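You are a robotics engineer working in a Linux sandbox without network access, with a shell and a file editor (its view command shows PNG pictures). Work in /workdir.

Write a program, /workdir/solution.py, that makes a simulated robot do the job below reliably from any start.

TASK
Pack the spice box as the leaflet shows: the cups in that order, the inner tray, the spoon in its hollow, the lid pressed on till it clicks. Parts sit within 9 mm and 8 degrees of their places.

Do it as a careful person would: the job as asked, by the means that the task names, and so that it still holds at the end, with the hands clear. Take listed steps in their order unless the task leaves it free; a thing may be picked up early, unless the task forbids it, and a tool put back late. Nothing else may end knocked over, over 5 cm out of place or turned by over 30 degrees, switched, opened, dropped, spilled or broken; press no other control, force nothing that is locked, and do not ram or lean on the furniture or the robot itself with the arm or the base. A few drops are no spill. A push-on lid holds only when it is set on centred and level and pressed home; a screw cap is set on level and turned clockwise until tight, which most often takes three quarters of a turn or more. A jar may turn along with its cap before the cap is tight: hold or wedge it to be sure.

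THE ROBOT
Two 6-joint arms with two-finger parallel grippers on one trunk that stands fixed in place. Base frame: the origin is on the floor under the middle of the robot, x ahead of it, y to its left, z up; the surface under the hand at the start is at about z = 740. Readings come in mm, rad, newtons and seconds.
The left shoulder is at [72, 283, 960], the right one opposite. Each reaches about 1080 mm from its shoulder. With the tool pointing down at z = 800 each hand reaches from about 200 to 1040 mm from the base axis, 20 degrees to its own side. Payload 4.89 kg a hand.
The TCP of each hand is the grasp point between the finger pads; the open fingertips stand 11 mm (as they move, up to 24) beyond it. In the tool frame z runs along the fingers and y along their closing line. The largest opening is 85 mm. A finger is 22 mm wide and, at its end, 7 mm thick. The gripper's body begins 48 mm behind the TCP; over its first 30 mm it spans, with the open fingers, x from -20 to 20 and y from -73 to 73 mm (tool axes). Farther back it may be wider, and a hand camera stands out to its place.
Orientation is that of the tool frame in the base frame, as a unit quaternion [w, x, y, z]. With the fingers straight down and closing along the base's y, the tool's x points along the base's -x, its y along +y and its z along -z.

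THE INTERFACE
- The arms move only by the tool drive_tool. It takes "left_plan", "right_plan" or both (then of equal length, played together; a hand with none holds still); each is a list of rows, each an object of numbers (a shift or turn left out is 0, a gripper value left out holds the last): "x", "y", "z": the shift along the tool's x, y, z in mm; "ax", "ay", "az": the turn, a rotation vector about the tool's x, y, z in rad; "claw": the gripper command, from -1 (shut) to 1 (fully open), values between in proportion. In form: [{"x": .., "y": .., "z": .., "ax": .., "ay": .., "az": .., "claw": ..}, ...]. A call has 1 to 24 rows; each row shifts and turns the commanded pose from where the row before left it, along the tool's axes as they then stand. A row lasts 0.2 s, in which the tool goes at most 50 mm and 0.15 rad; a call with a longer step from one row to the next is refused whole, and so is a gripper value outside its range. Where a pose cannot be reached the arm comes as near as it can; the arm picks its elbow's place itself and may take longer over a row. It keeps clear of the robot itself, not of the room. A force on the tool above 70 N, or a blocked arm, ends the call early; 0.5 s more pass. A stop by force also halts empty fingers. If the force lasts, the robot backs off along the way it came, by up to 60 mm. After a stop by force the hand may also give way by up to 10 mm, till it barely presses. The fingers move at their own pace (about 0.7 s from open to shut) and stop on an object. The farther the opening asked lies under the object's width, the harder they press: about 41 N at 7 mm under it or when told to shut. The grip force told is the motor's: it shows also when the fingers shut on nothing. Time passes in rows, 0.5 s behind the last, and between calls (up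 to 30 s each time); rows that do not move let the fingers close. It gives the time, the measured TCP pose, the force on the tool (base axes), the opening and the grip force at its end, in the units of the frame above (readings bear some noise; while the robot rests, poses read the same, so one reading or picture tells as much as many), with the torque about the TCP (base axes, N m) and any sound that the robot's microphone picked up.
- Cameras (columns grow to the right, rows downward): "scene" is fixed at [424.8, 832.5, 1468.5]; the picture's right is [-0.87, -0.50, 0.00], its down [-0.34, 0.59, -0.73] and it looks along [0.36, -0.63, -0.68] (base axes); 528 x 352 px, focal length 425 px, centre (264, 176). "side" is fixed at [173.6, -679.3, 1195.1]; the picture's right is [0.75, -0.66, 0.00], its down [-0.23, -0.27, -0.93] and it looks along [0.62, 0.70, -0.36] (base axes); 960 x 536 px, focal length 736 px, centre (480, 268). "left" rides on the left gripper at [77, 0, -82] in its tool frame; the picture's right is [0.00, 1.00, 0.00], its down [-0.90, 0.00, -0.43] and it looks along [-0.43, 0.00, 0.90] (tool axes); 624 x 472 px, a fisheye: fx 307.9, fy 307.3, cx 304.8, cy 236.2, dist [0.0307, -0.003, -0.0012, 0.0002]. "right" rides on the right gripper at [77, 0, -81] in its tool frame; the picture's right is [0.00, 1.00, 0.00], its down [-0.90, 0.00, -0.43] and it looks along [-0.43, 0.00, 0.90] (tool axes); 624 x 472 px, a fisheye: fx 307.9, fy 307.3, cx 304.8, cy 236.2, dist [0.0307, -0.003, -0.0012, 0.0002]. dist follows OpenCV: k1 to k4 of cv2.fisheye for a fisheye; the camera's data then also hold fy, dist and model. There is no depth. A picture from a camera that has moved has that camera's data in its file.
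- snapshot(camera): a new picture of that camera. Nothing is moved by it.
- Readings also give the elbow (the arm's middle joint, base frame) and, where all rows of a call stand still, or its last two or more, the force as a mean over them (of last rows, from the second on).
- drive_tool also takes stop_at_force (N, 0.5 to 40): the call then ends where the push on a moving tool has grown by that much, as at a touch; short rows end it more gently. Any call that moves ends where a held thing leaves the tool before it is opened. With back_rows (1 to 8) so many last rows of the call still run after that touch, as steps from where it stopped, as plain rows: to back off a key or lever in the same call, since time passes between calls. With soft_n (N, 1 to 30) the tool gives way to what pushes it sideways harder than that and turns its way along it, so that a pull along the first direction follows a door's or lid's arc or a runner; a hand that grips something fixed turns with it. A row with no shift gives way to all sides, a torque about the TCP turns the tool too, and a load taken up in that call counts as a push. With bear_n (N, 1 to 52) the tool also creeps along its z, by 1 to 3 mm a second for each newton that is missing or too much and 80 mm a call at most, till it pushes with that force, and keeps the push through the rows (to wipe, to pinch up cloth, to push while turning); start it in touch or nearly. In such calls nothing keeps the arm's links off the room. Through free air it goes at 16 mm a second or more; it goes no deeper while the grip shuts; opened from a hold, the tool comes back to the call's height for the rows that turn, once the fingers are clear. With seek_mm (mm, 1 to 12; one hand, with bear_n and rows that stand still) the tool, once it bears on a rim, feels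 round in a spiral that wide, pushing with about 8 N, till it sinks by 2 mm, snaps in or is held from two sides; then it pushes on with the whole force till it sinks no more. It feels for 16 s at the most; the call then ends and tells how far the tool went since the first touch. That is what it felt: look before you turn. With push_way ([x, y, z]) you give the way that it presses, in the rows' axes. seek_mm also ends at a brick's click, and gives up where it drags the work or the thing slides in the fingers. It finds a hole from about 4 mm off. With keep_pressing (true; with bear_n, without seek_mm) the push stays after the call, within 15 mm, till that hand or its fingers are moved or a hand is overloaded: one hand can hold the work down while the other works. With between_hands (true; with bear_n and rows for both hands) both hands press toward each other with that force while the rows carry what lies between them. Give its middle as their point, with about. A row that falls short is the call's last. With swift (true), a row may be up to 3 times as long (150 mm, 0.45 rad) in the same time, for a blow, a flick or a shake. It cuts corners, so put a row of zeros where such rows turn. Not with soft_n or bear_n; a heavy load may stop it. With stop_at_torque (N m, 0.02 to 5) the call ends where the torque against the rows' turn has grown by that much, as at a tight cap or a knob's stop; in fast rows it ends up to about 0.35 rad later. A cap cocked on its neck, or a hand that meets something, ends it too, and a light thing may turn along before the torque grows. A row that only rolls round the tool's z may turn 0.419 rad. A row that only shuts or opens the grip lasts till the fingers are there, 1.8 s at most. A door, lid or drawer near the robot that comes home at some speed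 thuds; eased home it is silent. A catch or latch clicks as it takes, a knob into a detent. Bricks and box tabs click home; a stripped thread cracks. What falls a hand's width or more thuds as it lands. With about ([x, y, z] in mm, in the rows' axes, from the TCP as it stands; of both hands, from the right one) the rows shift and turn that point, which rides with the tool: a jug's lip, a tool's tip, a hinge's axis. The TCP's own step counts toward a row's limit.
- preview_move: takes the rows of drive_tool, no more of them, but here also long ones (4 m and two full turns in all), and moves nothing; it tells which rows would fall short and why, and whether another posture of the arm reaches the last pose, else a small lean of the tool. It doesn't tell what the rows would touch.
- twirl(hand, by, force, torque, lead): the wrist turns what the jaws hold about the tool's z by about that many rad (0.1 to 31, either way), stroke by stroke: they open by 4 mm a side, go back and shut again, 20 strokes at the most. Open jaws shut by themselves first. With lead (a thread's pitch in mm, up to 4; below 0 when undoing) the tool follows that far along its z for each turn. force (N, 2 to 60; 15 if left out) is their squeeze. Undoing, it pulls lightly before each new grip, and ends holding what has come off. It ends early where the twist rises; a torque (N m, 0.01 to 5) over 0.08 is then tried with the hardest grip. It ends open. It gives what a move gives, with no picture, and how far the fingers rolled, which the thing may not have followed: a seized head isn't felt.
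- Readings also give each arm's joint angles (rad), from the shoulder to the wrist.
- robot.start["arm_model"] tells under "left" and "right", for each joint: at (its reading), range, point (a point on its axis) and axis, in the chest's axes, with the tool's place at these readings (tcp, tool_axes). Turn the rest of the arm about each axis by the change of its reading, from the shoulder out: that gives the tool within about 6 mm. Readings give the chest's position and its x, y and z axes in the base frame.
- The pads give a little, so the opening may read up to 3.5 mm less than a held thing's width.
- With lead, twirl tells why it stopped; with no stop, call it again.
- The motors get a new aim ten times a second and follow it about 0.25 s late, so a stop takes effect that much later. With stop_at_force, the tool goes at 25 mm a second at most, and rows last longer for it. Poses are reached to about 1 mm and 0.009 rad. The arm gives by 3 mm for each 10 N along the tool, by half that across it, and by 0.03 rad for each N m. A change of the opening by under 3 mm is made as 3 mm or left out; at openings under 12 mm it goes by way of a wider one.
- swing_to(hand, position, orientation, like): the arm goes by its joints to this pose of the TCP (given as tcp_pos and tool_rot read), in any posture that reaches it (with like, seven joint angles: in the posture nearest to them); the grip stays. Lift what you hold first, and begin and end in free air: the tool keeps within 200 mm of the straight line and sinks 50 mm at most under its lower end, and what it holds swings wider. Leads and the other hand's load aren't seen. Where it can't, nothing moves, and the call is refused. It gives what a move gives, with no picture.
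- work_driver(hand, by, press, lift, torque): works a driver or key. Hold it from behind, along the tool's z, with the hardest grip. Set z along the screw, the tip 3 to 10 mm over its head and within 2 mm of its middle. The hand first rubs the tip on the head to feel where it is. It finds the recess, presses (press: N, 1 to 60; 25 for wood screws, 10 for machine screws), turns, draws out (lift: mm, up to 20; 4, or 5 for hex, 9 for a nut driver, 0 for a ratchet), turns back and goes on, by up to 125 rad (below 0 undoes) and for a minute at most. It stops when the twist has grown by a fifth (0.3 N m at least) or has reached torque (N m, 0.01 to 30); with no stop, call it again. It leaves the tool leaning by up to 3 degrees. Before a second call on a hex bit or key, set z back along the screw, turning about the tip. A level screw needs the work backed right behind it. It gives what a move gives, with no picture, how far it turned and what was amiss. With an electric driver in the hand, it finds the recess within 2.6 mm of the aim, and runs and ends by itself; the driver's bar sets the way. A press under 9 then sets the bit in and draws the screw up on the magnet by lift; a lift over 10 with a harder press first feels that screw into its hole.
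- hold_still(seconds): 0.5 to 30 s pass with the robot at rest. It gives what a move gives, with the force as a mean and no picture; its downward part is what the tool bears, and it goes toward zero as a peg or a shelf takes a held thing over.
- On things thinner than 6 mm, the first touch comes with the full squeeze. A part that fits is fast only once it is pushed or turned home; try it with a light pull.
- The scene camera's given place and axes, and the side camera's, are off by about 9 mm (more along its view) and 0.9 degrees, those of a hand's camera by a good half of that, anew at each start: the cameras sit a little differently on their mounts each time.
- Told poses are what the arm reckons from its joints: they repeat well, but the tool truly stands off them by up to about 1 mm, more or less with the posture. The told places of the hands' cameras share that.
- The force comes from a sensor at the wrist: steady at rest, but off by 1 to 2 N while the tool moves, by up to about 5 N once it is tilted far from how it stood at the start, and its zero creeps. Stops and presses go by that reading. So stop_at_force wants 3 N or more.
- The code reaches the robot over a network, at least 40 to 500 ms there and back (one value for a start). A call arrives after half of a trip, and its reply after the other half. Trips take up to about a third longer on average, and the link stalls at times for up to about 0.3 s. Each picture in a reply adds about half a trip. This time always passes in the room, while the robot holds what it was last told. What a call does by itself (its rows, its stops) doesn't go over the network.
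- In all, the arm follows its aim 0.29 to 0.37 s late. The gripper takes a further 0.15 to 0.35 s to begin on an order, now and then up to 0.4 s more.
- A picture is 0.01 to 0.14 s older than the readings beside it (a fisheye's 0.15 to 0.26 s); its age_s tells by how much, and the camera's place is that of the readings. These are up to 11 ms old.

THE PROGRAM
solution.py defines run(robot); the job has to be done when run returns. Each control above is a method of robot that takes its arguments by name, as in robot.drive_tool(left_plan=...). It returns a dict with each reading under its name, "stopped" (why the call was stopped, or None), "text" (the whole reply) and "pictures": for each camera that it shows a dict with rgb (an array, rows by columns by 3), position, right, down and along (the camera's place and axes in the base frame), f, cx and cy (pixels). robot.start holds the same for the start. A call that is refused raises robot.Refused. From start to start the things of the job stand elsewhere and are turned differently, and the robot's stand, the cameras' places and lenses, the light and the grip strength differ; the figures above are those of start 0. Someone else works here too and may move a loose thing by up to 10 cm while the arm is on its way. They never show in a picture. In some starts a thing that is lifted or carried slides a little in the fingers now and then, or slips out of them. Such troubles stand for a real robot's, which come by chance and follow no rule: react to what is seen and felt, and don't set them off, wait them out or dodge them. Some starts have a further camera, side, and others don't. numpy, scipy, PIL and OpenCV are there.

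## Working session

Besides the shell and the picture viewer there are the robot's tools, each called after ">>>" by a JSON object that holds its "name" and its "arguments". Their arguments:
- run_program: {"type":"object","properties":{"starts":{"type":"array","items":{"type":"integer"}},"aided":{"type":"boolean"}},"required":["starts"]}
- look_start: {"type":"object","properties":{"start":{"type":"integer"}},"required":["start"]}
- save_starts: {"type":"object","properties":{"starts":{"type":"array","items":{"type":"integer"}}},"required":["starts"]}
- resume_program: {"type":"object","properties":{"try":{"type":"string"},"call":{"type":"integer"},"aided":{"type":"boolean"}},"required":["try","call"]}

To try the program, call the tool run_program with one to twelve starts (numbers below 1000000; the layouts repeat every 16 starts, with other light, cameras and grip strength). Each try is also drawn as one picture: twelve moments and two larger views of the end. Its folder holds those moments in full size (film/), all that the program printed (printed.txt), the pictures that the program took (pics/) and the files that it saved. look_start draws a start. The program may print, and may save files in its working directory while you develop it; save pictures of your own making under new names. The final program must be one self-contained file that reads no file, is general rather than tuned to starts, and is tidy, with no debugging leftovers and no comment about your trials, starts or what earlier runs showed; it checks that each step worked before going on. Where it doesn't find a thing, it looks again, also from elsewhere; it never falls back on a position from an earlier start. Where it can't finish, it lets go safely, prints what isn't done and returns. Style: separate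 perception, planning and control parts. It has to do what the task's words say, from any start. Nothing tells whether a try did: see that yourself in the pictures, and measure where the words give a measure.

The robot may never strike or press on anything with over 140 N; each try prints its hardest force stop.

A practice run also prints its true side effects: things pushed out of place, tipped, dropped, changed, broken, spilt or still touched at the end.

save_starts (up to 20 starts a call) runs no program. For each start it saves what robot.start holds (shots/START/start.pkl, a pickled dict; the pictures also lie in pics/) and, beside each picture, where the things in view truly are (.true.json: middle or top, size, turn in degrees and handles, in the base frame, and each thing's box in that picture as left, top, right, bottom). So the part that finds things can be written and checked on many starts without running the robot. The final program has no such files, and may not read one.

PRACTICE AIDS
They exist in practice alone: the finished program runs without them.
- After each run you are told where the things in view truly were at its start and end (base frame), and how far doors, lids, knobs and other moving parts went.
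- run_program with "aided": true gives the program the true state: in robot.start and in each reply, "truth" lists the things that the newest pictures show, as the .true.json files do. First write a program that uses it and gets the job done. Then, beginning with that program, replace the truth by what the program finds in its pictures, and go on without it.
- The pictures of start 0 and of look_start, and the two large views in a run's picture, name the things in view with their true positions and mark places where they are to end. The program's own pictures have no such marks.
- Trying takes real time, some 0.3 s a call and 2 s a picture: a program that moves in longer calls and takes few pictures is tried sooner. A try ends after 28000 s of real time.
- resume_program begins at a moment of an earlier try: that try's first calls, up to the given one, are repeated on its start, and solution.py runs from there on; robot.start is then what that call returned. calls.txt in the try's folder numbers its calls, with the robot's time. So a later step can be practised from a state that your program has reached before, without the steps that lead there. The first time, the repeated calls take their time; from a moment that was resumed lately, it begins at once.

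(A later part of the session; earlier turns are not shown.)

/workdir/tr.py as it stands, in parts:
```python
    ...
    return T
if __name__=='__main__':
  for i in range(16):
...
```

View /workdir/v/a.png

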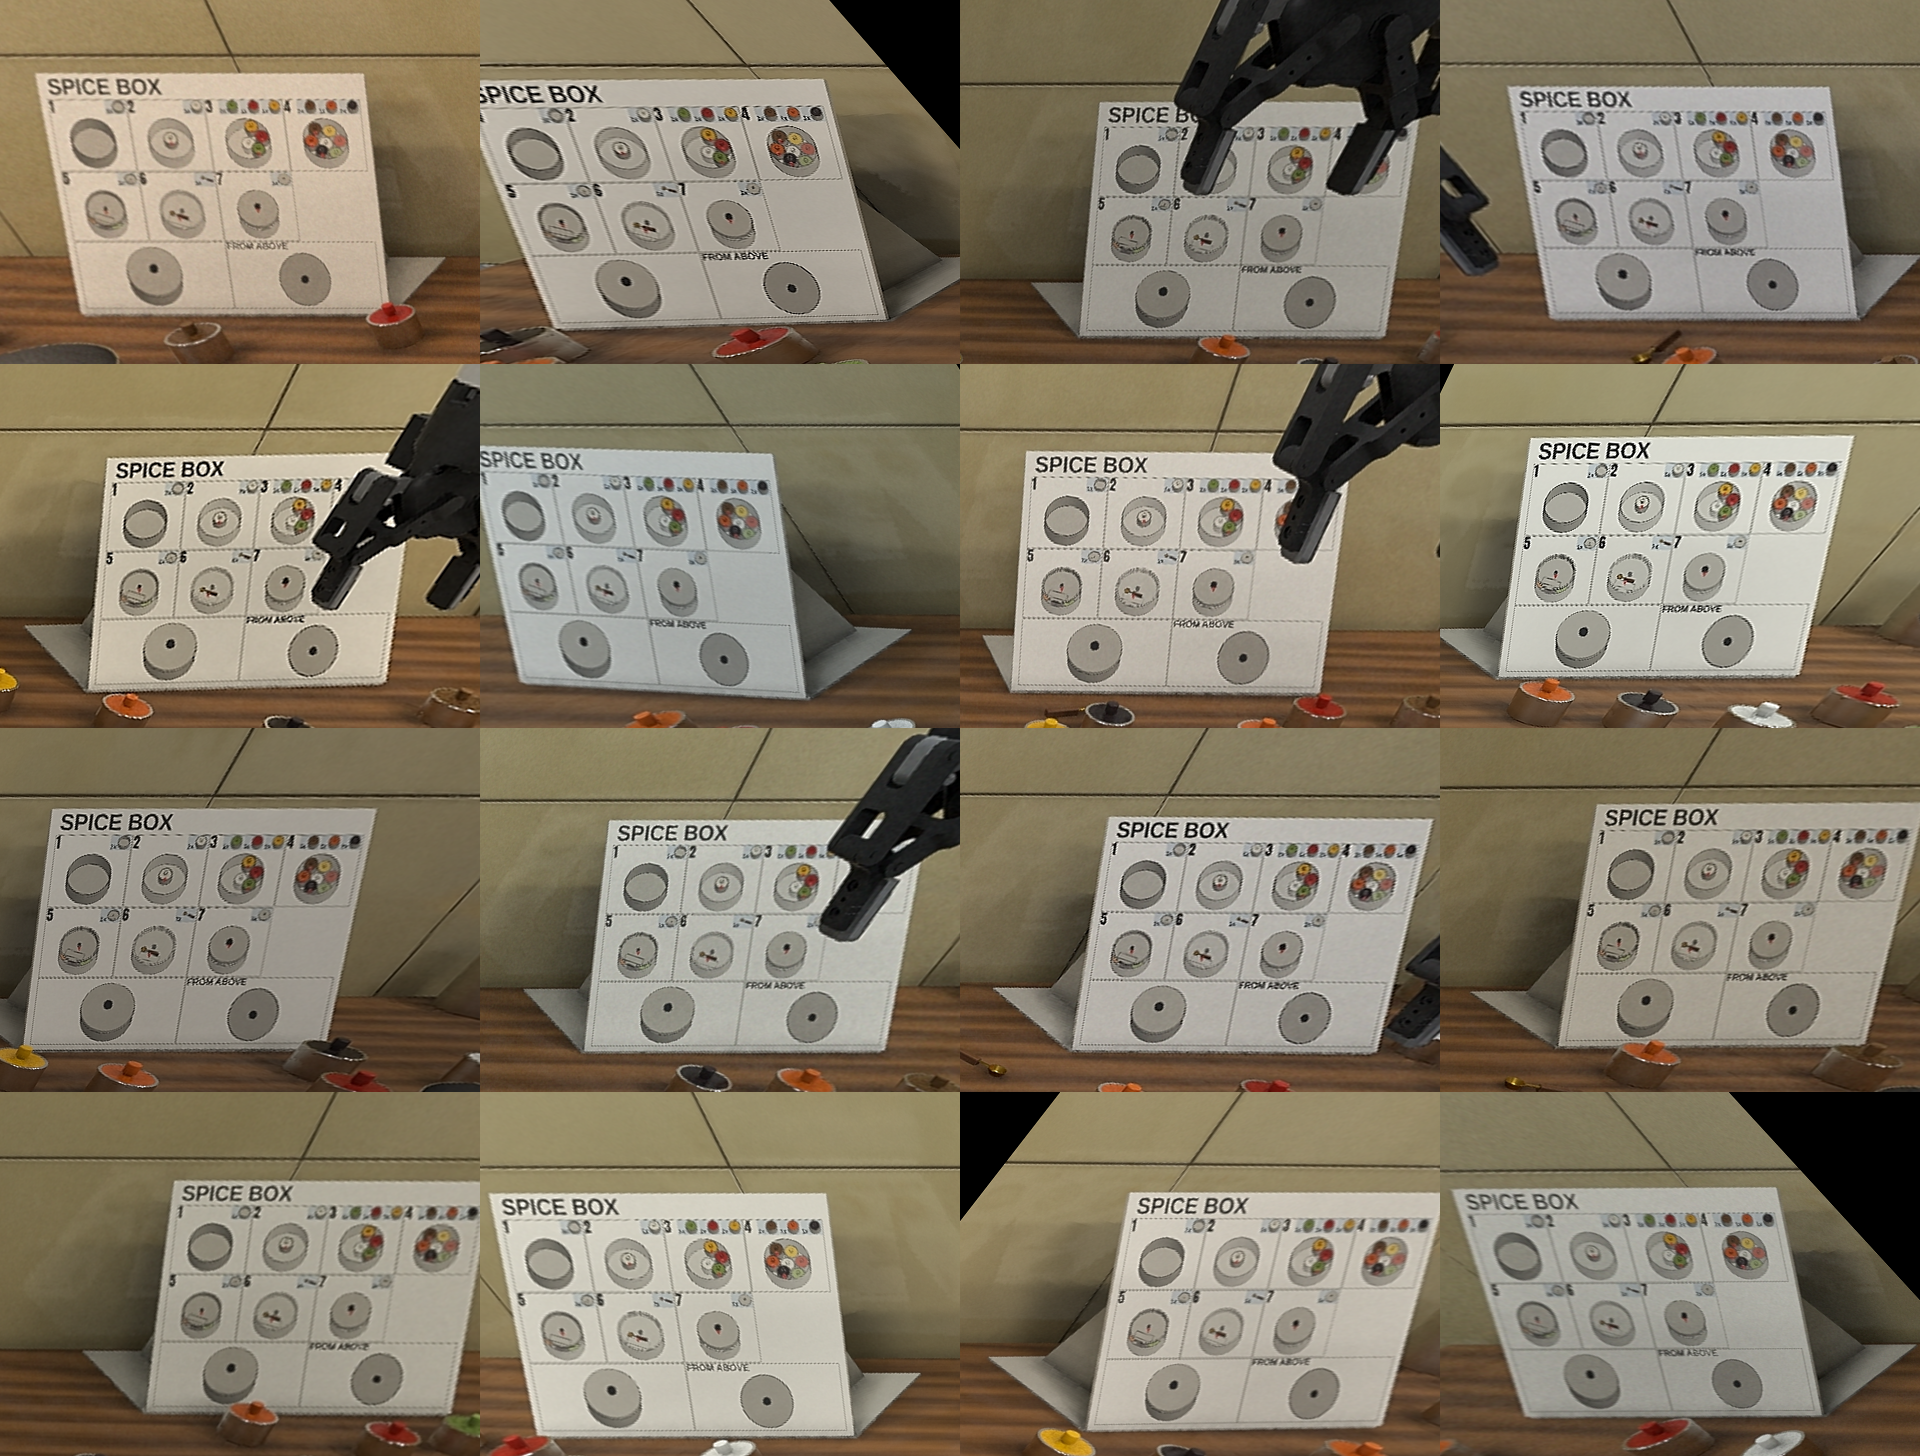

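```bash
cd /workdir; cat > base0.py <<'E'
import numpy as np, pickle, time, os
from scipy.spatial.transform import Rotation as Rot
DOWN=np.diag([-1.,1,-1])
def ori(yaw=0,tilt=0):
    return Rot.from_euler('z',yaw,degrees=True).as_matrix()@Rot.from_euler('y',-tilt,degrees=True).as_matrix()@DOWN
class R:
    def __init__(s,robot): s.r=robot; s.last=robot.start; s.log=[]
    def pose(s,h):
        q=s.last[h+'_tool_rot']; return np.array(s.last[h+'_tcp_pos']),Rot.from_quat([*q[1:],q[0]]).as_matrix()
    def drive(s,h,rows,**k):
        t=time.time()
        s.last=s.r.drive_tool(**{h+'_plan':rows},**k)
        l=s.last
        print(h,len(rows),k,'t',l['time'],'real %.1f'%(time.time()-t),l.get(h+'_tcp_pos'),l.get(h+'_tool_rot'),'F',l.get(h+'_force'),'T',l.get(h+'_torque'),'w',l.get(h+'_gripper_width'),l.get(h+'_gripper_force'),l['stopped'],list(l['pictures']),l.get('sound'))
        return l
    def move(s,h,p,M=None,claw=None,step=45,**k):
        p0,M0=s.pose(h); p=np.array(p,float)
        if M is None: M=M0
        rv=Rot.from_matrix(M0.T@M).as_rotvec()
        n=int(max(1,np.ceil(np.linalg.norm(p-p0)/step),np.ceil(np.linalg.norm(rv)/.14)))
        rows=[];C=M0
        for i in range(n):
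            d=C.T@(p-p0)/n
            r=dict(zip(('x','y','z','ax','ay','az'),map(float,[*d,*rv/n])))
            if claw is not None: r['claw']=claw
            rows.append(r);C=C@Rot.from_rotvec(rv/n).as_matrix()
        print('goal',p.round(1))
        for i in range(0,n,24):
            l=s.drive(h,rows[i:i+24],**k)
            if l['stopped']: break
        return l
    def claw(s,h,w):
        return s.drive(h,[{'claw':w/42.5-1}]+[{}]*3)
    def snap(s,c,tag=''):
        l=s.r.snapshot(camera=c); l=dict(l); l['tag']=tag; l['last']={k:v for k,v in s.last.items() if k!='pictures'}; s.log.append(l); return l
    def save(s): pickle.dump(s.log,open('log.pkl','wb'))
E
cat base0.py > solution.py; cat >> solution.py <<'E'
def run(robot):
    print(os.getcwd(), [a for a in dir(robot) if not a.startswith('_')])
    r=R(robot); T={t['name']:t for t in robot.start['truth']}
    c=lambda n:np.array(T[n]['centre'])
    l=r.move('left',[765,116,950],ori()); print(l['text']); print(l.keys())
    l=r.snap('left','box'); print(l['text']); print(l.keys())
    r.move('left',[800,116,870],ori()); r.snap('left','box')
    r.move('left',[720,351,870],ori()); r.snap('left','tray')
    r.move('left',[720,351,800],ori()); r.snap('left','tray')
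    r.move('left',[720,351,870],ori())
    r.move('left',[835,453,870],ori()); r.snap('left','cup')
    r.move('left',[835,453,803],ori()); r.snap('left','cup')
    r.move('left',[835,453,870],ori())
    r.move('left',[960,508,850],ori()); r.snap('left','spoon')
    r.move('left',[960,508,780],ori()); r.snap('left','spoon')
    r.move('left',[900,400,950],ori())
    print(robot.preview_move(left_plan=[{'x':-300}]))
    r.move('left',[950,90,950],ori(-10,40)); r.snap('left','leaf')
    r.move('left',[1080,70,960],ori(-10,50)); r.snap('left','leaf'); r.snap('side')
    r.move('left',[900,300,1000],ori())
    r.move('right',[722,-153,900],ori()); r.snap('right','lid')
    r.move('right',[722,-153,800],ori()); r.snap('right','lid'); r.snap('side')
    r.move('right',[722,-153,900],ori())
    r.claw('right',12); r.snap('right'); r.snap('side')
    r.save()
E
```

```text
(no output)
```

>>> {"name": "run_program", "arguments": {"starts": [0], "aided": true}}

```text
start 0: the program ran to its end; ended at 41 s after 35 calls; force stops 0; side effects: none; picture: runs/002_start0/film.png
truly, at the start (base frame, mm): round spice box middle [765.0, 116.0, 776.0], turned -79.0 degrees; white salt cup middle [801.0, -374.0, 764.0], turned -177.0 degrees; yellow turmeric cup middle [732.0, 534.0, 764.0], turned 99.0 degrees; red chilli powder cup middle [993.0, -150.0, 764.0], turned 7.0 degrees; green fennel seed cup middle [906.0, -379.0, 764.0], turned -158.0 degrees; black mustard seed cup middle [973.0, 397.0, 764.0], turned -67.0 degrees; orange sambar powder cup middle [835.0, 453.0, 764.0], turned -172.0 degrees; brown cumin cup middle [944.0, 69.0, 764.0], turned -2.0 degrees; inner tray middle [692.0, 351.0, 749.0], turned 179.0 degrees; spice spoon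 middle [966.0, 508.0, 745.0], turned -122.0 degrees; spice box lid middle [722.0, -153.0, 759.0], turned -18.0 degrees
truly, at the end (base frame, mm): round spice box middle [765.0, 116.0, 776.0], turned -79.0 degrees; white salt cup middle [801.0, -374.0, 764.0], turned -177.0 degrees; yellow turmeric cup middle [732.0, 534.0, 764.0], turned 99.0 degrees; red chilli powder cup middle [993.0, -150.0, 764.0], turned 7.0 degrees; green fennel seed cup middle [906.0, -379.0, 764.0], turned -158.0 degrees; black mustard seed cup middle [973.0, 397.0, 764.0], turned -67.0 degrees; orange sambar powder cup middle [835.0, 453.0, 764.0], turned -172.0 degrees; brown cumin cup middle [944.0, 69.0, 764.0], turned -2.0 degrees; inner tray middle [639.0, 416.0, 749.0], turned 179.0 degrees; spice spoon middle [966.0, 508.0, 745.0], turned -122.0 degrees; spice box lid middle [722.0, -153.0, 759.0], turned -18.0 degrees; leaflet middle [1149.0, 100.0, 873.0], turned -90.0 degrees
ntre': [906.0, -379.0, 764.0], 'size': [57.0, 57.0, 49.0], 'yaw': -158.0, 'tilt': 0, 'foot_top_z': [740.0, 789.0], 'handles': [[906.0, -379.0, 783.0]]}, {'name': 'black mustard seed cup', 'centre': [973.0, 397.0, 764.0], 'size': [57.0, 57.0, 49.0], 'yaw': -67.0, 'tilt': 0, 'foot_top_z': [740.0, 789.0], 'handles': [[973.0, 397.0, 783.0]]}, {'name': 'orange sambar powder cup', 'centre': [835.0, 453.0, 764.0], 'size': [57.0, 57.0, 49.0], 'yaw': -172.0, 'tilt': 0, 'foot_top_z': [740.0, 789.0], 'handles': [[835.0, 453.0, 783.0]]}, {'name': 'brown cumin cup', 'centre': [944.0, 69.0, 764.0], 'size': [57.0, 57.0, 49.0], 'yaw': -2.0, 'tilt': 0, 'foot_top_z': [740.0, 789.0], 'handles': [[944.0, 69.0, 783.0]]}, {'name': 'inner tray', 'centre': [639.0, 416.0, 749.0], 'size': [185.0, 185.0, 18.0], 'yaw': 179.0, 'tilt':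 0, 'foot_top_z': [740.0, 758.0], 'handles': [[639.0, 416.0, 752.0]]}, {'name': 'spice spoon', 'centre': [966.0, 508.0, 745.0], 'size': [80.0, 22.0, 10.0], 'yaw': -122.0, 'tilt': 0, 'foot_top_z': [740.0, 750.0]}, {'name': 'spice box lid', 'centre': [722.0, -153.0, 759.0], 'size': [194.0, 194.0, 38.0], 'yaw': -18.0, 'tilt': 0, 'foot_top_z': [740.0, 778.0], 'handles': [[722.0, -153.0, 771.0]]}, {'name': 'leaflet', 'centre': [1149.0, 100.0, 873.0], 'size': [420.0, 193.0, 265.0], 'yaw': -90.0, 'tilt': 0, 'foot_top_z': [740.0, 1005.0]}], 'pictures': {}}
goal [950.  90. 950.]
left 7 {} t 25.5 real 1.5 [949.5, 90.9, 949.2] [0.337, 0.082, 0.938, -0.029] F [2.6, 1.3, 0.0] T [-0.2, 0.25, -0.12] w 85.3 0.0 None [] None
goal [1080.   70.  960.]
left 3 {} t 28.4 real 1.2 [1070.5, 69.8, 959.8] [0.418, 0.078, 0.904, -0.038] F [2.1, 1.6, -0.9] T [-0.24, 0.07, -0.17] w 85.3 0.1 None [] None
goal [ 900.  300. 1000.]
left 7 {} t 31.6 real 1.3 [901.2, 300.8, 1000.7] [-0.001, 0.002, 1.0, 0.001] F [0.5, 0.0, 0.2] T [0.0, 0.06, -0.01] w 85.3 0.0 None [] None
goal [ 722. -153.  900.]
right 6 {} t 33.6 real 1.2 [722.1, -153.2, 899.6] [-0.001, 0.0, 1.0, 0.0] F [-0.3, 0.1, 0.1] T [-0.03, -0.07, 0.02] w 85.3 0.2 None [] None
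goal [ 722. -153.  800.]
right 3 {} t 35.5 real 0.8 [722.4, -152.6, 800.5] [0.0, 0.0, 1.0, 0.0] F [0.0, 0.2, 0.2] T [-0.04, 0.0, 0.02] w 85.3 0.1 None [] None
goal [ 722. -153.  900.]
right 3 {} t 37.6 real 0.7 [721.6, -153.0, 900.4] [0.001, 0.0, 1.0, 0.001] F [-0.5, 0.2, -0.5] T [-0.03, -0.08, -0.01] w 85.3 0.0 None [] None
right 4 {} t 40.3 real 1.5 [721.7, -152.9, 900.1] [0.0, 0.0, 1.0, 0.0] F [-0.2, 0.1, -0.5] T [-0.03, -0.04, -0.01] w 11.9 0.0 None [] None
```

```bash
cd /workdir; ls runs/002_start0 runs/002_start0/pics; cut -c1-330 runs/002_start0/printed.txt | head -90; head -5 runs/002_start0/calls.txt | cut -c1-300
```

```text
runs/002_start0:
calls.txt
film
film.png
log.pkl
pics
printed.txt
solution.py

runs/002_start0/pics:
000_left.json
000_left.png
000_right.json
000_right.png
000_scene.json
000_scene.png
000_side.json
000_side.png
002_left.json
002_left.png
004_left.json
004_left.png
007_left.json
007_left.png
009_left.json
009_left.png
013_left.json
013_left.png
015_left.json
015_left.png
018_left.json
018_left.png
021_left.json
021_left.png
026_left.json
026_left.png
028_left.json
028_left.png
029_side.json
029_side.png
033_right.json
033_right.png
035_right.json
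035_right.png
036_side.json
036_side.png
040_right.json
040_right.png
041_side.json
041_side.png
/workdir/runs/002_start0 ['Refused', 'start']
goal [765. 116. 950.]
left 8 {} t 2.6 real 1.3 [765.0, 116.5, 950.0] [0.0, 0.0, 1.0, 0.0] F [0.0, 0.3, -0.7] T [-0.04, 0.0, 0.0] w 85.3 0.1 None [] None
time: 2.6
left_tcp_pos: [765.0, 116.5, 950.0]
left_tool_rot: [0.0, 0.0, 1.0, 0.0]
left_force: [0.0, 0.3, -0.7]
left_torque: [-0.04, 0.0, 0.0]
left_gripper_width: 85.3
left_gripper_force: 0.1
left_joint angles: [0.23, 0.703, 0.0, 1.105, 1.806, 1.571, 0.23]
left_elbow: [325.9, 350.0, 1284.1]
right_tcp_pos: [544.7, -132.7, 1067.3]
right_tool_rot: [0.0, 0.0, 1.0, 0.0]
right_force: [-0.1, 0.1, -0.2]
right_torque: [-0.02, -0.01, 0.0]
right_gripper_width: 85.3
right_gripper_force: 0.1
right_joint angles: [0.295, 0.145, 0.0, 1.607, 1.754, 1.571, 0.295]
right_elbow: [117.1, -394.9, 1381.2]
left joints allow a turn about the tool's z of: [3.142, -2.793]
chest position: [0.2, -0.0, 960.1]
chest axes: [[1.0, -0.0002, 0.0], [0.0002, 1.0, 0.0], [0.0, 0.0, 1.0]]
dict_keys(['stopped', 'text', 'time', 'left_tcp_pos', 'left_tool_rot', 'left_force', 'left_torque', 'left_gripper_width', 'left_gripper_force', 'left_joint angles', 'left_elbow', 'right_tcp_pos', 'right_tool_rot', 'right_force', 'right_torque', 'right_gripper_width', 'right_gripper_force', 'right_joint angles', 'right_elbow', "l
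taken
dict_keys(['stopped', 'text', 'taken', 'truth', 'pictures', 'tag', 'last'])
goal [800. 116. 870.]
left 2 {} t 4.2 real 0.7 [799.9, 116.3, 870.4] [-0.001, 0.001, 1.0, 0.0] F [-0.2, 0.2, -0.1] T [-0.04, 0.0, 0.01] w 85.3 0.0 None [] None
goal [720. 351. 870.]
left 6 {} t 7.5 real 1.3 [720.9, 350.4, 869.7] [0.0, 0.0, 1.0, 0.0] F [0.0, 0.5, -0.5] T [-0.06, 0.02, -0.01] w 85.3 0.1 None [] None
goal [720. 351. 800.]
left 2 {} t 10.1 real 1.4 [718.7, 351.1, 799.4] [0.0, 0.0, 1.0, 0.0] F [0.9, -0.1, -0.1] T [0.01, 0.12, 0.01] w 85.3 0.0 None [] None
goal [720. 351. 870.]
left 2 {} t 11.7 real 0.7 [719.6, 351.1, 870.6] [0.0, 0.0, 1.0, 0.0] F [1.1, -0.1, -0.3] T [0.03, 0.15, -0.02] w 85.3 0.0 None [] None
goal [835. 453. 870.]
left 4 {} t 13.4 real 0.9 [835.3, 453.0, 869.6] [-0.001, 0.001, 1.0, -0.001] F [0.0, -0.2, -0.1] T [0.03, -0.03, 0.01] w 85.3 0.0 None [] None
goal [835. 453. 803.]
left 2 {} t 15.0 real 0.6 [834.9, 453.3, 803.8] [0.0, 0.0, 1.0, 0.0] F [0.5, 0.5, -0.2] T [-0.07, 0.09, 0.01] w 85.3 0.1 None [] None
goal [835. 453. 870.]
left 2 {} t 16.6 real 0.7 [834.7, 453.3, 870.0] [0.001, 0.0, 1.0, 0.0] F [0.0, 0.1, -0.5] T [0.0, 0.01, -0.01] w 85.3 0.0 None [] None
goal [960. 508. 850.]
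left 4 {} t 18.3 real 0.7 [959.6, 507.7, 850.3] [-0.001, 0.001, 1.0, 0.0] F [0.3, 0.2, 0.2] T [-0.05, 0.04, 0.0] w 85.3 0.0 None [] None
goal [960. 508. 780.]
left 2 {} t 19.9 real 0.8 [960.8, 508.6, 780.6] [0.001, -0.004, 1.0, 0.0] F [0.3, 0.0, 0.3] T [-0.01, 0.04, 0.0] w 85.3 0.0 None [] None
goal [900. 400. 950.]
left 5 {} t 22.1 real 1.0 [899.5, 400.2, 949.2] [0.004, 0.0, 1.0, 0.001] F [0.4, 0.5, -0.1] T [-0.06, 0.07, -0.01] w 85.3 0.1 None [] None
{'stopped': None, 'text': 'left hand would fall short: row 1 (row 1: joint 3 at its end (1 is at the shoulder); short by 245.0 mm and 0.0 rad; no clear posture reaches the last pose from here)', 'left hand would fall short': 'row 1 (row 1: joint 3 at its end (1 is at the shoulder); short by 245.0 mm and 0.0 rad; no clear posture
goal [950.  90. 950.]
left 7 {} t 25.5 real 1.5 [949.5, 90.9, 949.2] [0.337, 0.082, 0.938, -0.029] F [2.6, 1.3, 0.0] T [-0.2, 0.25, -0.12] w 85.3 0.0 None [] None
goal [1080.   70.  960.]
left 3 {} t 28.4 real 1.2 [1070.5, 69.8, 959.8] [0.418, 0.078, 0.904, -0.038] F [2.1, 1.6, -0.9] T [-0.24, 0.07, -0.17] w 85.3 0.1 None [] None
goal [ 900.  300. 1000.]
left 7 {} t 31.6 real 1.3 [901.2, 300.8, 1000.7] [-0.001, 0.002, 1.0, 0.001] F [0.5, 0.0, 0.2] T [0.0, 0.06, -0.01] w 85.3 0.0 None [] None
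goal [ 722. -153.  900.]
right 6 {} t 33.6 real 1.2 [722.1, -153.2, 899.6] [-0.001, 0.0, 1.0, 0.0] F [-0.3, 0.1, 0.1] T [-0.03, -0.07, 0.02] w 85.3 0.2 None [] None
goal [ 722. -153.  800.]
right 3 {} t 35.5 real 0.8 [722.4, -152.6, 800.5] [0.0, 0.0, 1.0, 0.0] F [0.0, 0.2, 0.2] T [-0.04, 0.0, 0.02] w 85.3 0.1 None [] None
goal [ 722. -153.  900.]
right 3 {} t 37.6 real 0.7 [721.6, -153.0, 900.4] [0.001, 0.0, 1.0, 0.001] F [-0.5, 0.2, -0.5] T [-0.03, -0.08, -0.01] w 85.3 0.0 None [] None
right 4 {} t 40.3 real 1.5 [721.7, -152.9, 900.1] [0.0, 0.0, 1.0, 0.0] F [-0.2, 0.1, -0.5] T [-0.03, -0.04, -0.01] w 11.9 0.0 None [] None
1 2.6 s drive_tool
2 2.8 s snapshot
3 4.2 s drive_tool
4 4.4 s snapshot
5 7.5 s drive_tool
```

```bash
cd /workdir; cat > mont.py <<'E'
import sys,cv2,numpy as np
def mont(ims,cols,out,scale=1):
    h=max(i.shape[0] for i in ims);w=max(i.shape[1] for i in ims)
    rows=(len(ims)+cols-1)//cols
    M=np.zeros((rows*h,cols*w,3),np.uint8)
    for k,i in enumerate(ims): M[(k//cols)*h:(k//cols)*h+i.shape[0],(k%cols)*w:(k%cols)*w+i.shape[1]]=i
    if scale!=1: M=cv2.resize(M,None,fx=scale,fy=scale,interpolation=cv2.INTER_CUBIC if scale>1 else cv2.INTER_AREA)
    cv2.imwrite(out,M)
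if __name__=='__main__':
    ims=[]
    for f in sys.argv[4:]:
        i=cv2.imread(f); cv2.putText(i,f.split('/')[-1],(5,15),0,.5,(0,255,255)); ims.append(i)
    mont(ims,int(sys.argv[2]),sys.argv[1],float(sys.argv[3]))
E
P=runs/002_start0/pics; python3 mont.py v/a.png 3 1 $P/{002,004,007,013,015,018,021}_left.png $P/{033,040}_right.png;  python3 mont.py v/b.png 1 2.2 $P/028_left.png
```

```text
(no output)
```

View /workdir/v/a.png

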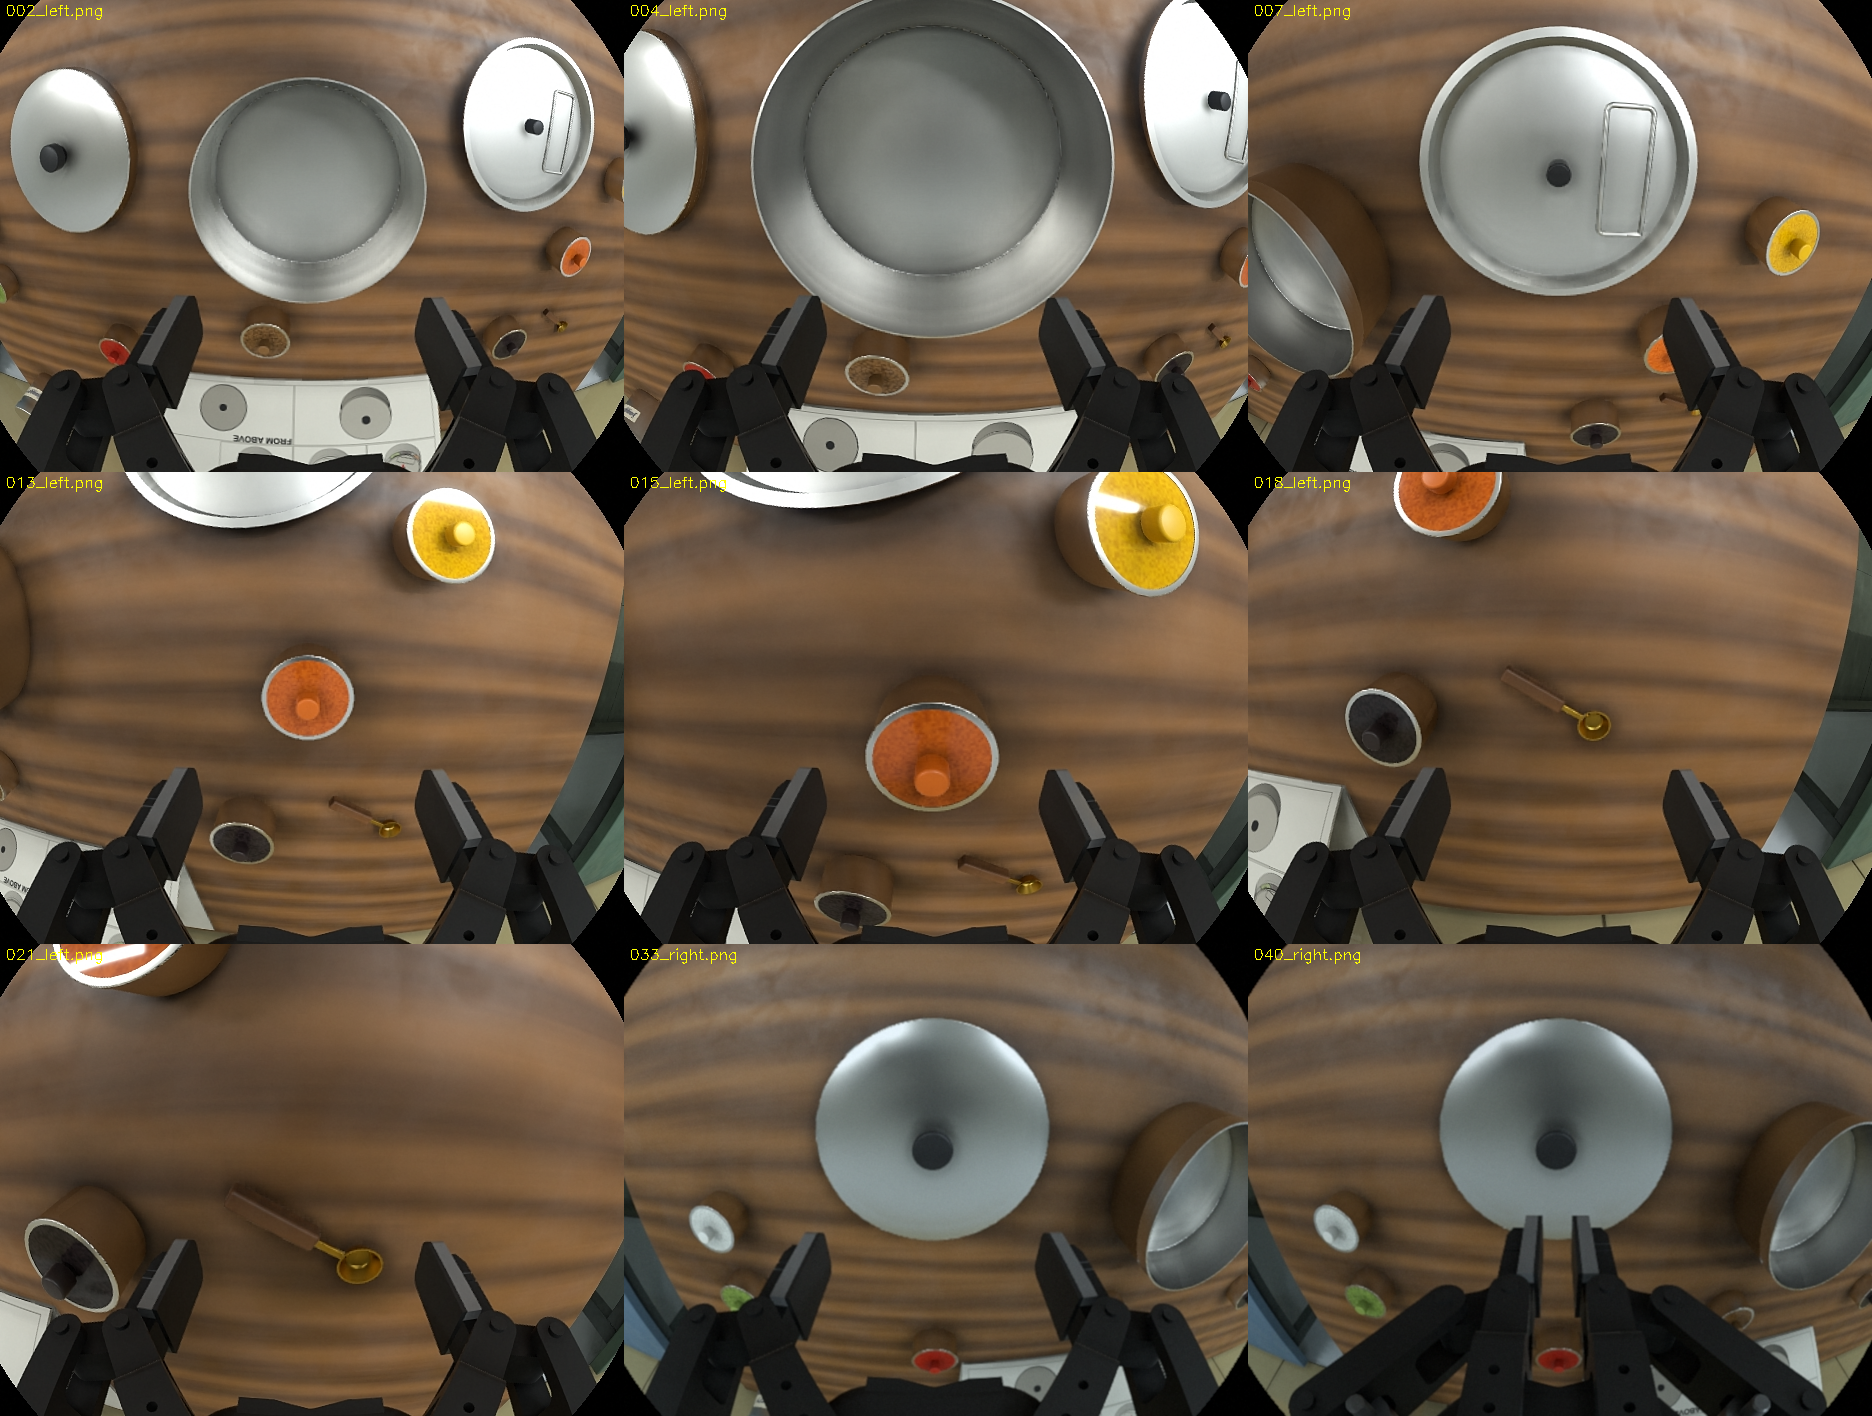

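View /workdir/v/b.png

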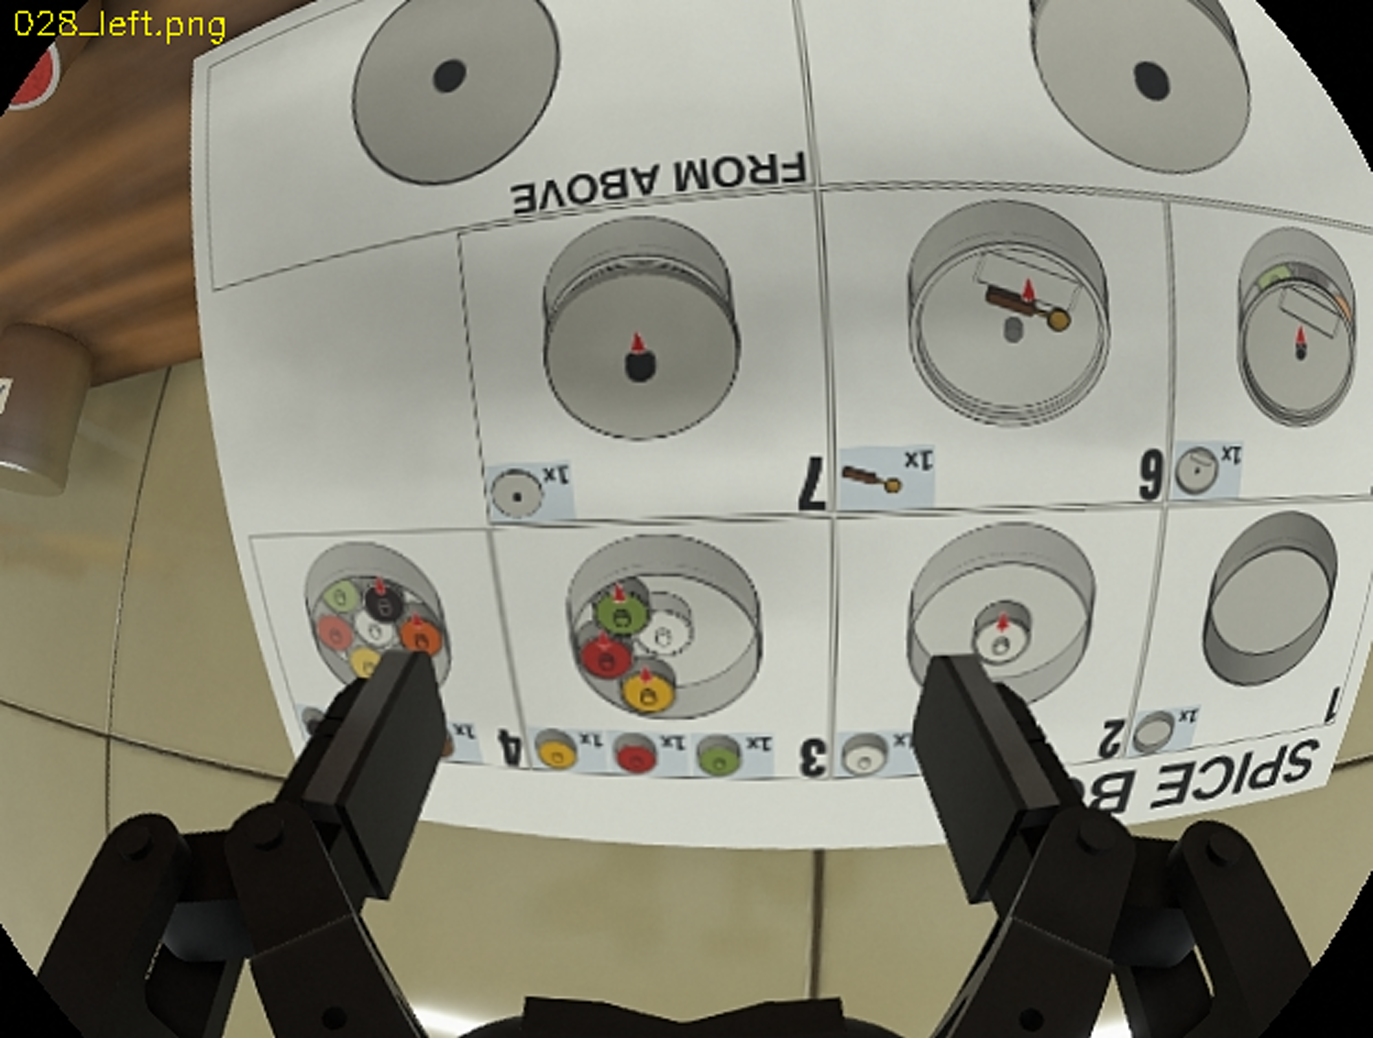

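```bash
cd /workdir; cat > cam.py <<'E'
import numpy as np,cv2
def proj(p,P):
    D=np.asarray(P,float)-p['position']
    x,y,z=D@p['right'],D@p['down'],D@p['along']
    if p.get('model')!='fisheye': return np.stack([x/z*p['f']+p['cx'],y/z*p['f']+p['cy']],-1)
    r=np.hypot(x,y)+1e-9;t=np.arctan2(r,z);k=p['dist'];t2=t*t
    td=t*(1+t2*(k[0]+t2*(k[1]+t2*(k[2]+t2*k[3]))))
    return np.stack([p['f']*td*x/r+p['cx'],p['fy']*td*y/r+p['cy']],-1)
def samp(p,P):
    uv=proj(p,P).astype('f4'); return cv2.remap(p['rgb'],uv[...,0],uv[...,1],cv2.INTER_CUBIC)
E
python3 -c "
import pickle,numpy as np,cv2
from cam import *
from mont import mont
L=pickle.load(open('runs/002_start0/log.pkl','rb'))
for l in L:
    print(l['tag'],l['last']['time'],l['last']['left_tcp_pos'],[t['centre'] for t in l['truth'] if t['name']=='inner tray'])
    for c,p in l['pictures'].items():
      if c in('left','right'):
        from scipy.spatial.transform import Rotation as R
        q=l['last'][c+'_tool_rot'];M=R.from_quat([*q[1:],q[0]]).as_matrix()
        print('    ',(M.T@(p['position']-l['last'][c+'_tcp_pos'])).round(2),(M.T@p['along']).round(4),(M.T@p['right']).round(4))
p=[l for l in L if l['tag']=='leaf'][1]['pictures']['left']
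u,v=np.meshgrid(np.linspace(230,-230,1150),np.linspace(310,90,550))
a=np.radians(27)
im=samp(p,np.stack([1055+v*np.sin(a),100+u,740+v*np.cos(a)],-1))
s=cv2.imread('runs/002_start0/pics/029_side.png')
mont([im[...,::-1],s],1,'v/a.png')
"
```

```text
box 2.6 [765.0, 116.5, 950.0] [[692.0, 351.0, 749.0]]
     [ 76.1   1.  -82. ] [-4.308e-01  7.000e-04  9.025e-01] [ 5.e-04  1.e+00 -6.e-04]
box 4.2 [799.9, 116.3, 870.4] [[692.0, 351.0, 749.0]]
     [ 76.37   1.05 -81.85] [-0.4319  0.0016  0.9019] [ 2.3e-03  1.0e+00 -6.0e-04]
tray 7.5 [720.9, 350.4, 869.7] [[692.0, 351.0, 749.0]]
     [ 76.2   0.8 -81.8] [-0.4306  0.0011  0.9026] [ 5.e-04  1.e+00 -1.e-03]
tray 10.1 [718.7, 351.1, 799.4] [[639.0, 416.0, 749.0]]
     [ 76.1   1.3 -82.3] [-4.305e-01  8.000e-04  9.026e-01] [ 4.e-04  1.e+00 -7.e-04]
cup 13.4 [835.3, 453.0, 869.6] [[639.0, 416.0, 749.0]]
     [ 76.67   1.38 -82.25] [-0.4319  0.0031  0.9019] [ 0.0023  1.     -0.0023]
cup 15.0 [834.9, 453.3, 803.8] [[639.0, 416.0, 749.0]]
     [ 76.1   1.  -81.5] [-4.304e-01  7.000e-04  9.027e-01] [ 3.e-04  1.e+00 -7.e-04]
spoon 18.3 [959.6, 507.7, 850.3] [[639.0, 416.0, 749.0]]
     [ 75.67   1.45 -81.45] [-0.4319  0.0015  0.9019] [ 2.4e-03  1.0e+00 -5.0e-04]
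spoon 19.9 [960.8, 508.6, 780.6] [[639.0, 416.0, 749.0]]
     [ 76.23   0.91 -81.25] [-0.4302  0.002   0.9027] [ 0.0014  1.     -0.0015]
leaf 25.5 [949.5, 90.9, 949.2] [[639.0, 416.0, 749.0]]
     [ 76.03   1.03 -82.03] [-4.295e-01  8.000e-04  9.031e-01] [ 6.e-04  1.e+00 -5.e-04]
leaf 28.4 [1070.5, 69.8, 959.8] [[639.0, 416.0, 749.0]]
     [ 76.09   0.85 -81.69] [-0.4295  0.0014  0.903 ] [ 4.0000e-04  1.0001e+00 -1.2000e-03]
 28.4 [1070.5, 69.8, 959.8] [[639.0, 416.0, 749.0]]
lid 33.6 [901.3, 300.7, 1000.6] [[639.0, 416.0, 749.0]]
     [ 77.26  -0.7  -80.45] [-0.432   0.002   0.9018] [ 7.0e-04  1.0e+00 -1.9e-03]
lid 35.5 [901.2, 300.7, 1000.5] [[639.0, 416.0, 749.0]]
     [ 77.   -0.7 -79.9] [-0.4307  0.0014  0.9026] [ 4.0e-04  1.0e+00 -1.3e-03]
 35.5 [901.2, 300.7, 1000.5] [[639.0, 416.0, 749.0]]
 40.3 [901.3, 300.7, 1000.4] [[639.0, 416.0, 749.0]]
     [ 77.1  -0.9 -80.4] [-0.4309  0.0014  0.9023] [ 6.0e-04  1.0e+00 -1.2e-03]
 40.3 [901.3, 300.7, 1000.4] [[639.0, 416.0, 749.0]]
```

View /workdir/v/a.png

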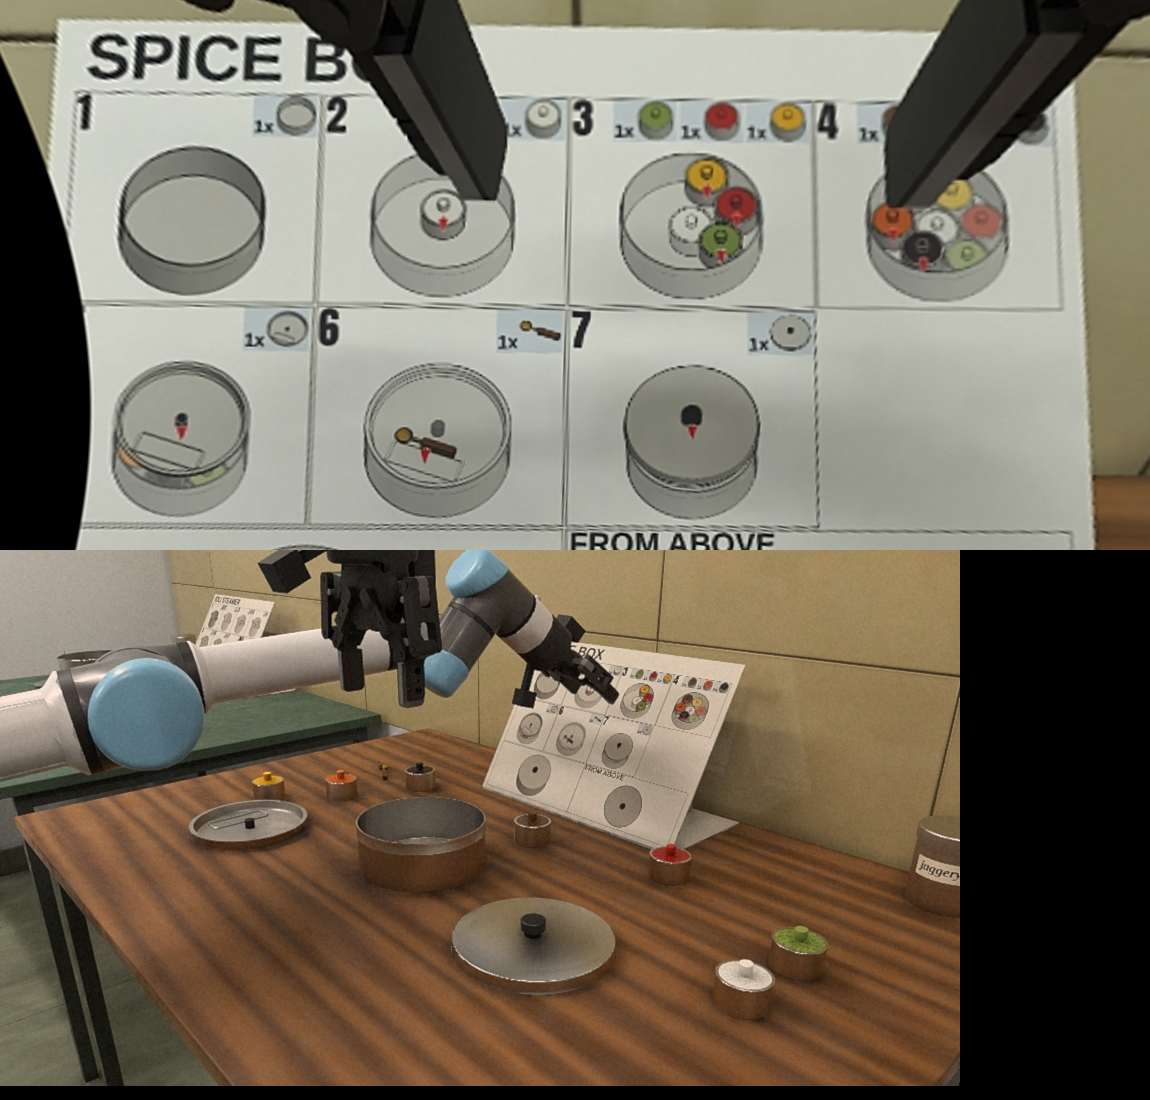

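```bash
cd /workdir; cat base0.py > solution.py; cat >> solution.py <<'E'
def run(robot):
    r=R(robot)
    h='left'
    def go(p,M=None,n=2,**k):
        r.move(h,p,M,**k)
        r.drive(h,[{}]*2)
    go([720,116,900],ori())
    r.drive(h,[{}]*4)
    r.drive(h,[{}]*4)
    for i in range(6): r.drive(h,[{'x':.3},{},{}])
    for i in range(6): r.drive(h,[{'x':-.3},{},{}])
    for i in range(4): r.drive(h,[{'y':.5},{},{}])
    for i in range(4): r.drive(h,[{'y':-.5},{},{}])
    for i in range(3): r.drive(h,[{'y':40},{},{}]); r.drive(h,[{'y':-40},{},{}])
    for h in ('left','right'):
        o='right' if h=='left' else 'left'
        r.move(o,[500,-520 if o=='right' else 520,1050],ori())
        b=np.array([765,116,0.]); hd=-15 if h=='left' else 30
        for yaw,z,off,t in ((0,880,40,0),(120,880,0,0),(60,960,0,0),(-60,960,0,0),(-120,880,0,0),(-160,900,-20,-25),(0,960,40,25)):
            a=np.radians(hd+yaw); 
            p=b+[off*np.cos(a),off*np.sin(a),z]-np.array([np.cos(np.radians(hd)),np.sin(np.radians(hd)),0])*20
            go(p,ori(hd+yaw,t)) if abs(yaw)>0 or t==0 else (go(p,ori(hd-80,0)),go(p,ori(hd,t)))
            r.snap(h,'cal')
    h='right'
    r.claw(h,14)
    go([600,-400,900],ori())
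    go([600,-400,775],ori())
    r.move(h,[600,-400,755],ori(),step=1,stop_at_force=4)
    r.drive(h,[{}]*3)
    for i in range(3): r.drive(h,[{'z':1},{},{},{}])
    r.snap(h,'touch')
    go([600,-400,900],ori())
    r.save()
E
```

```text
(no output)
```

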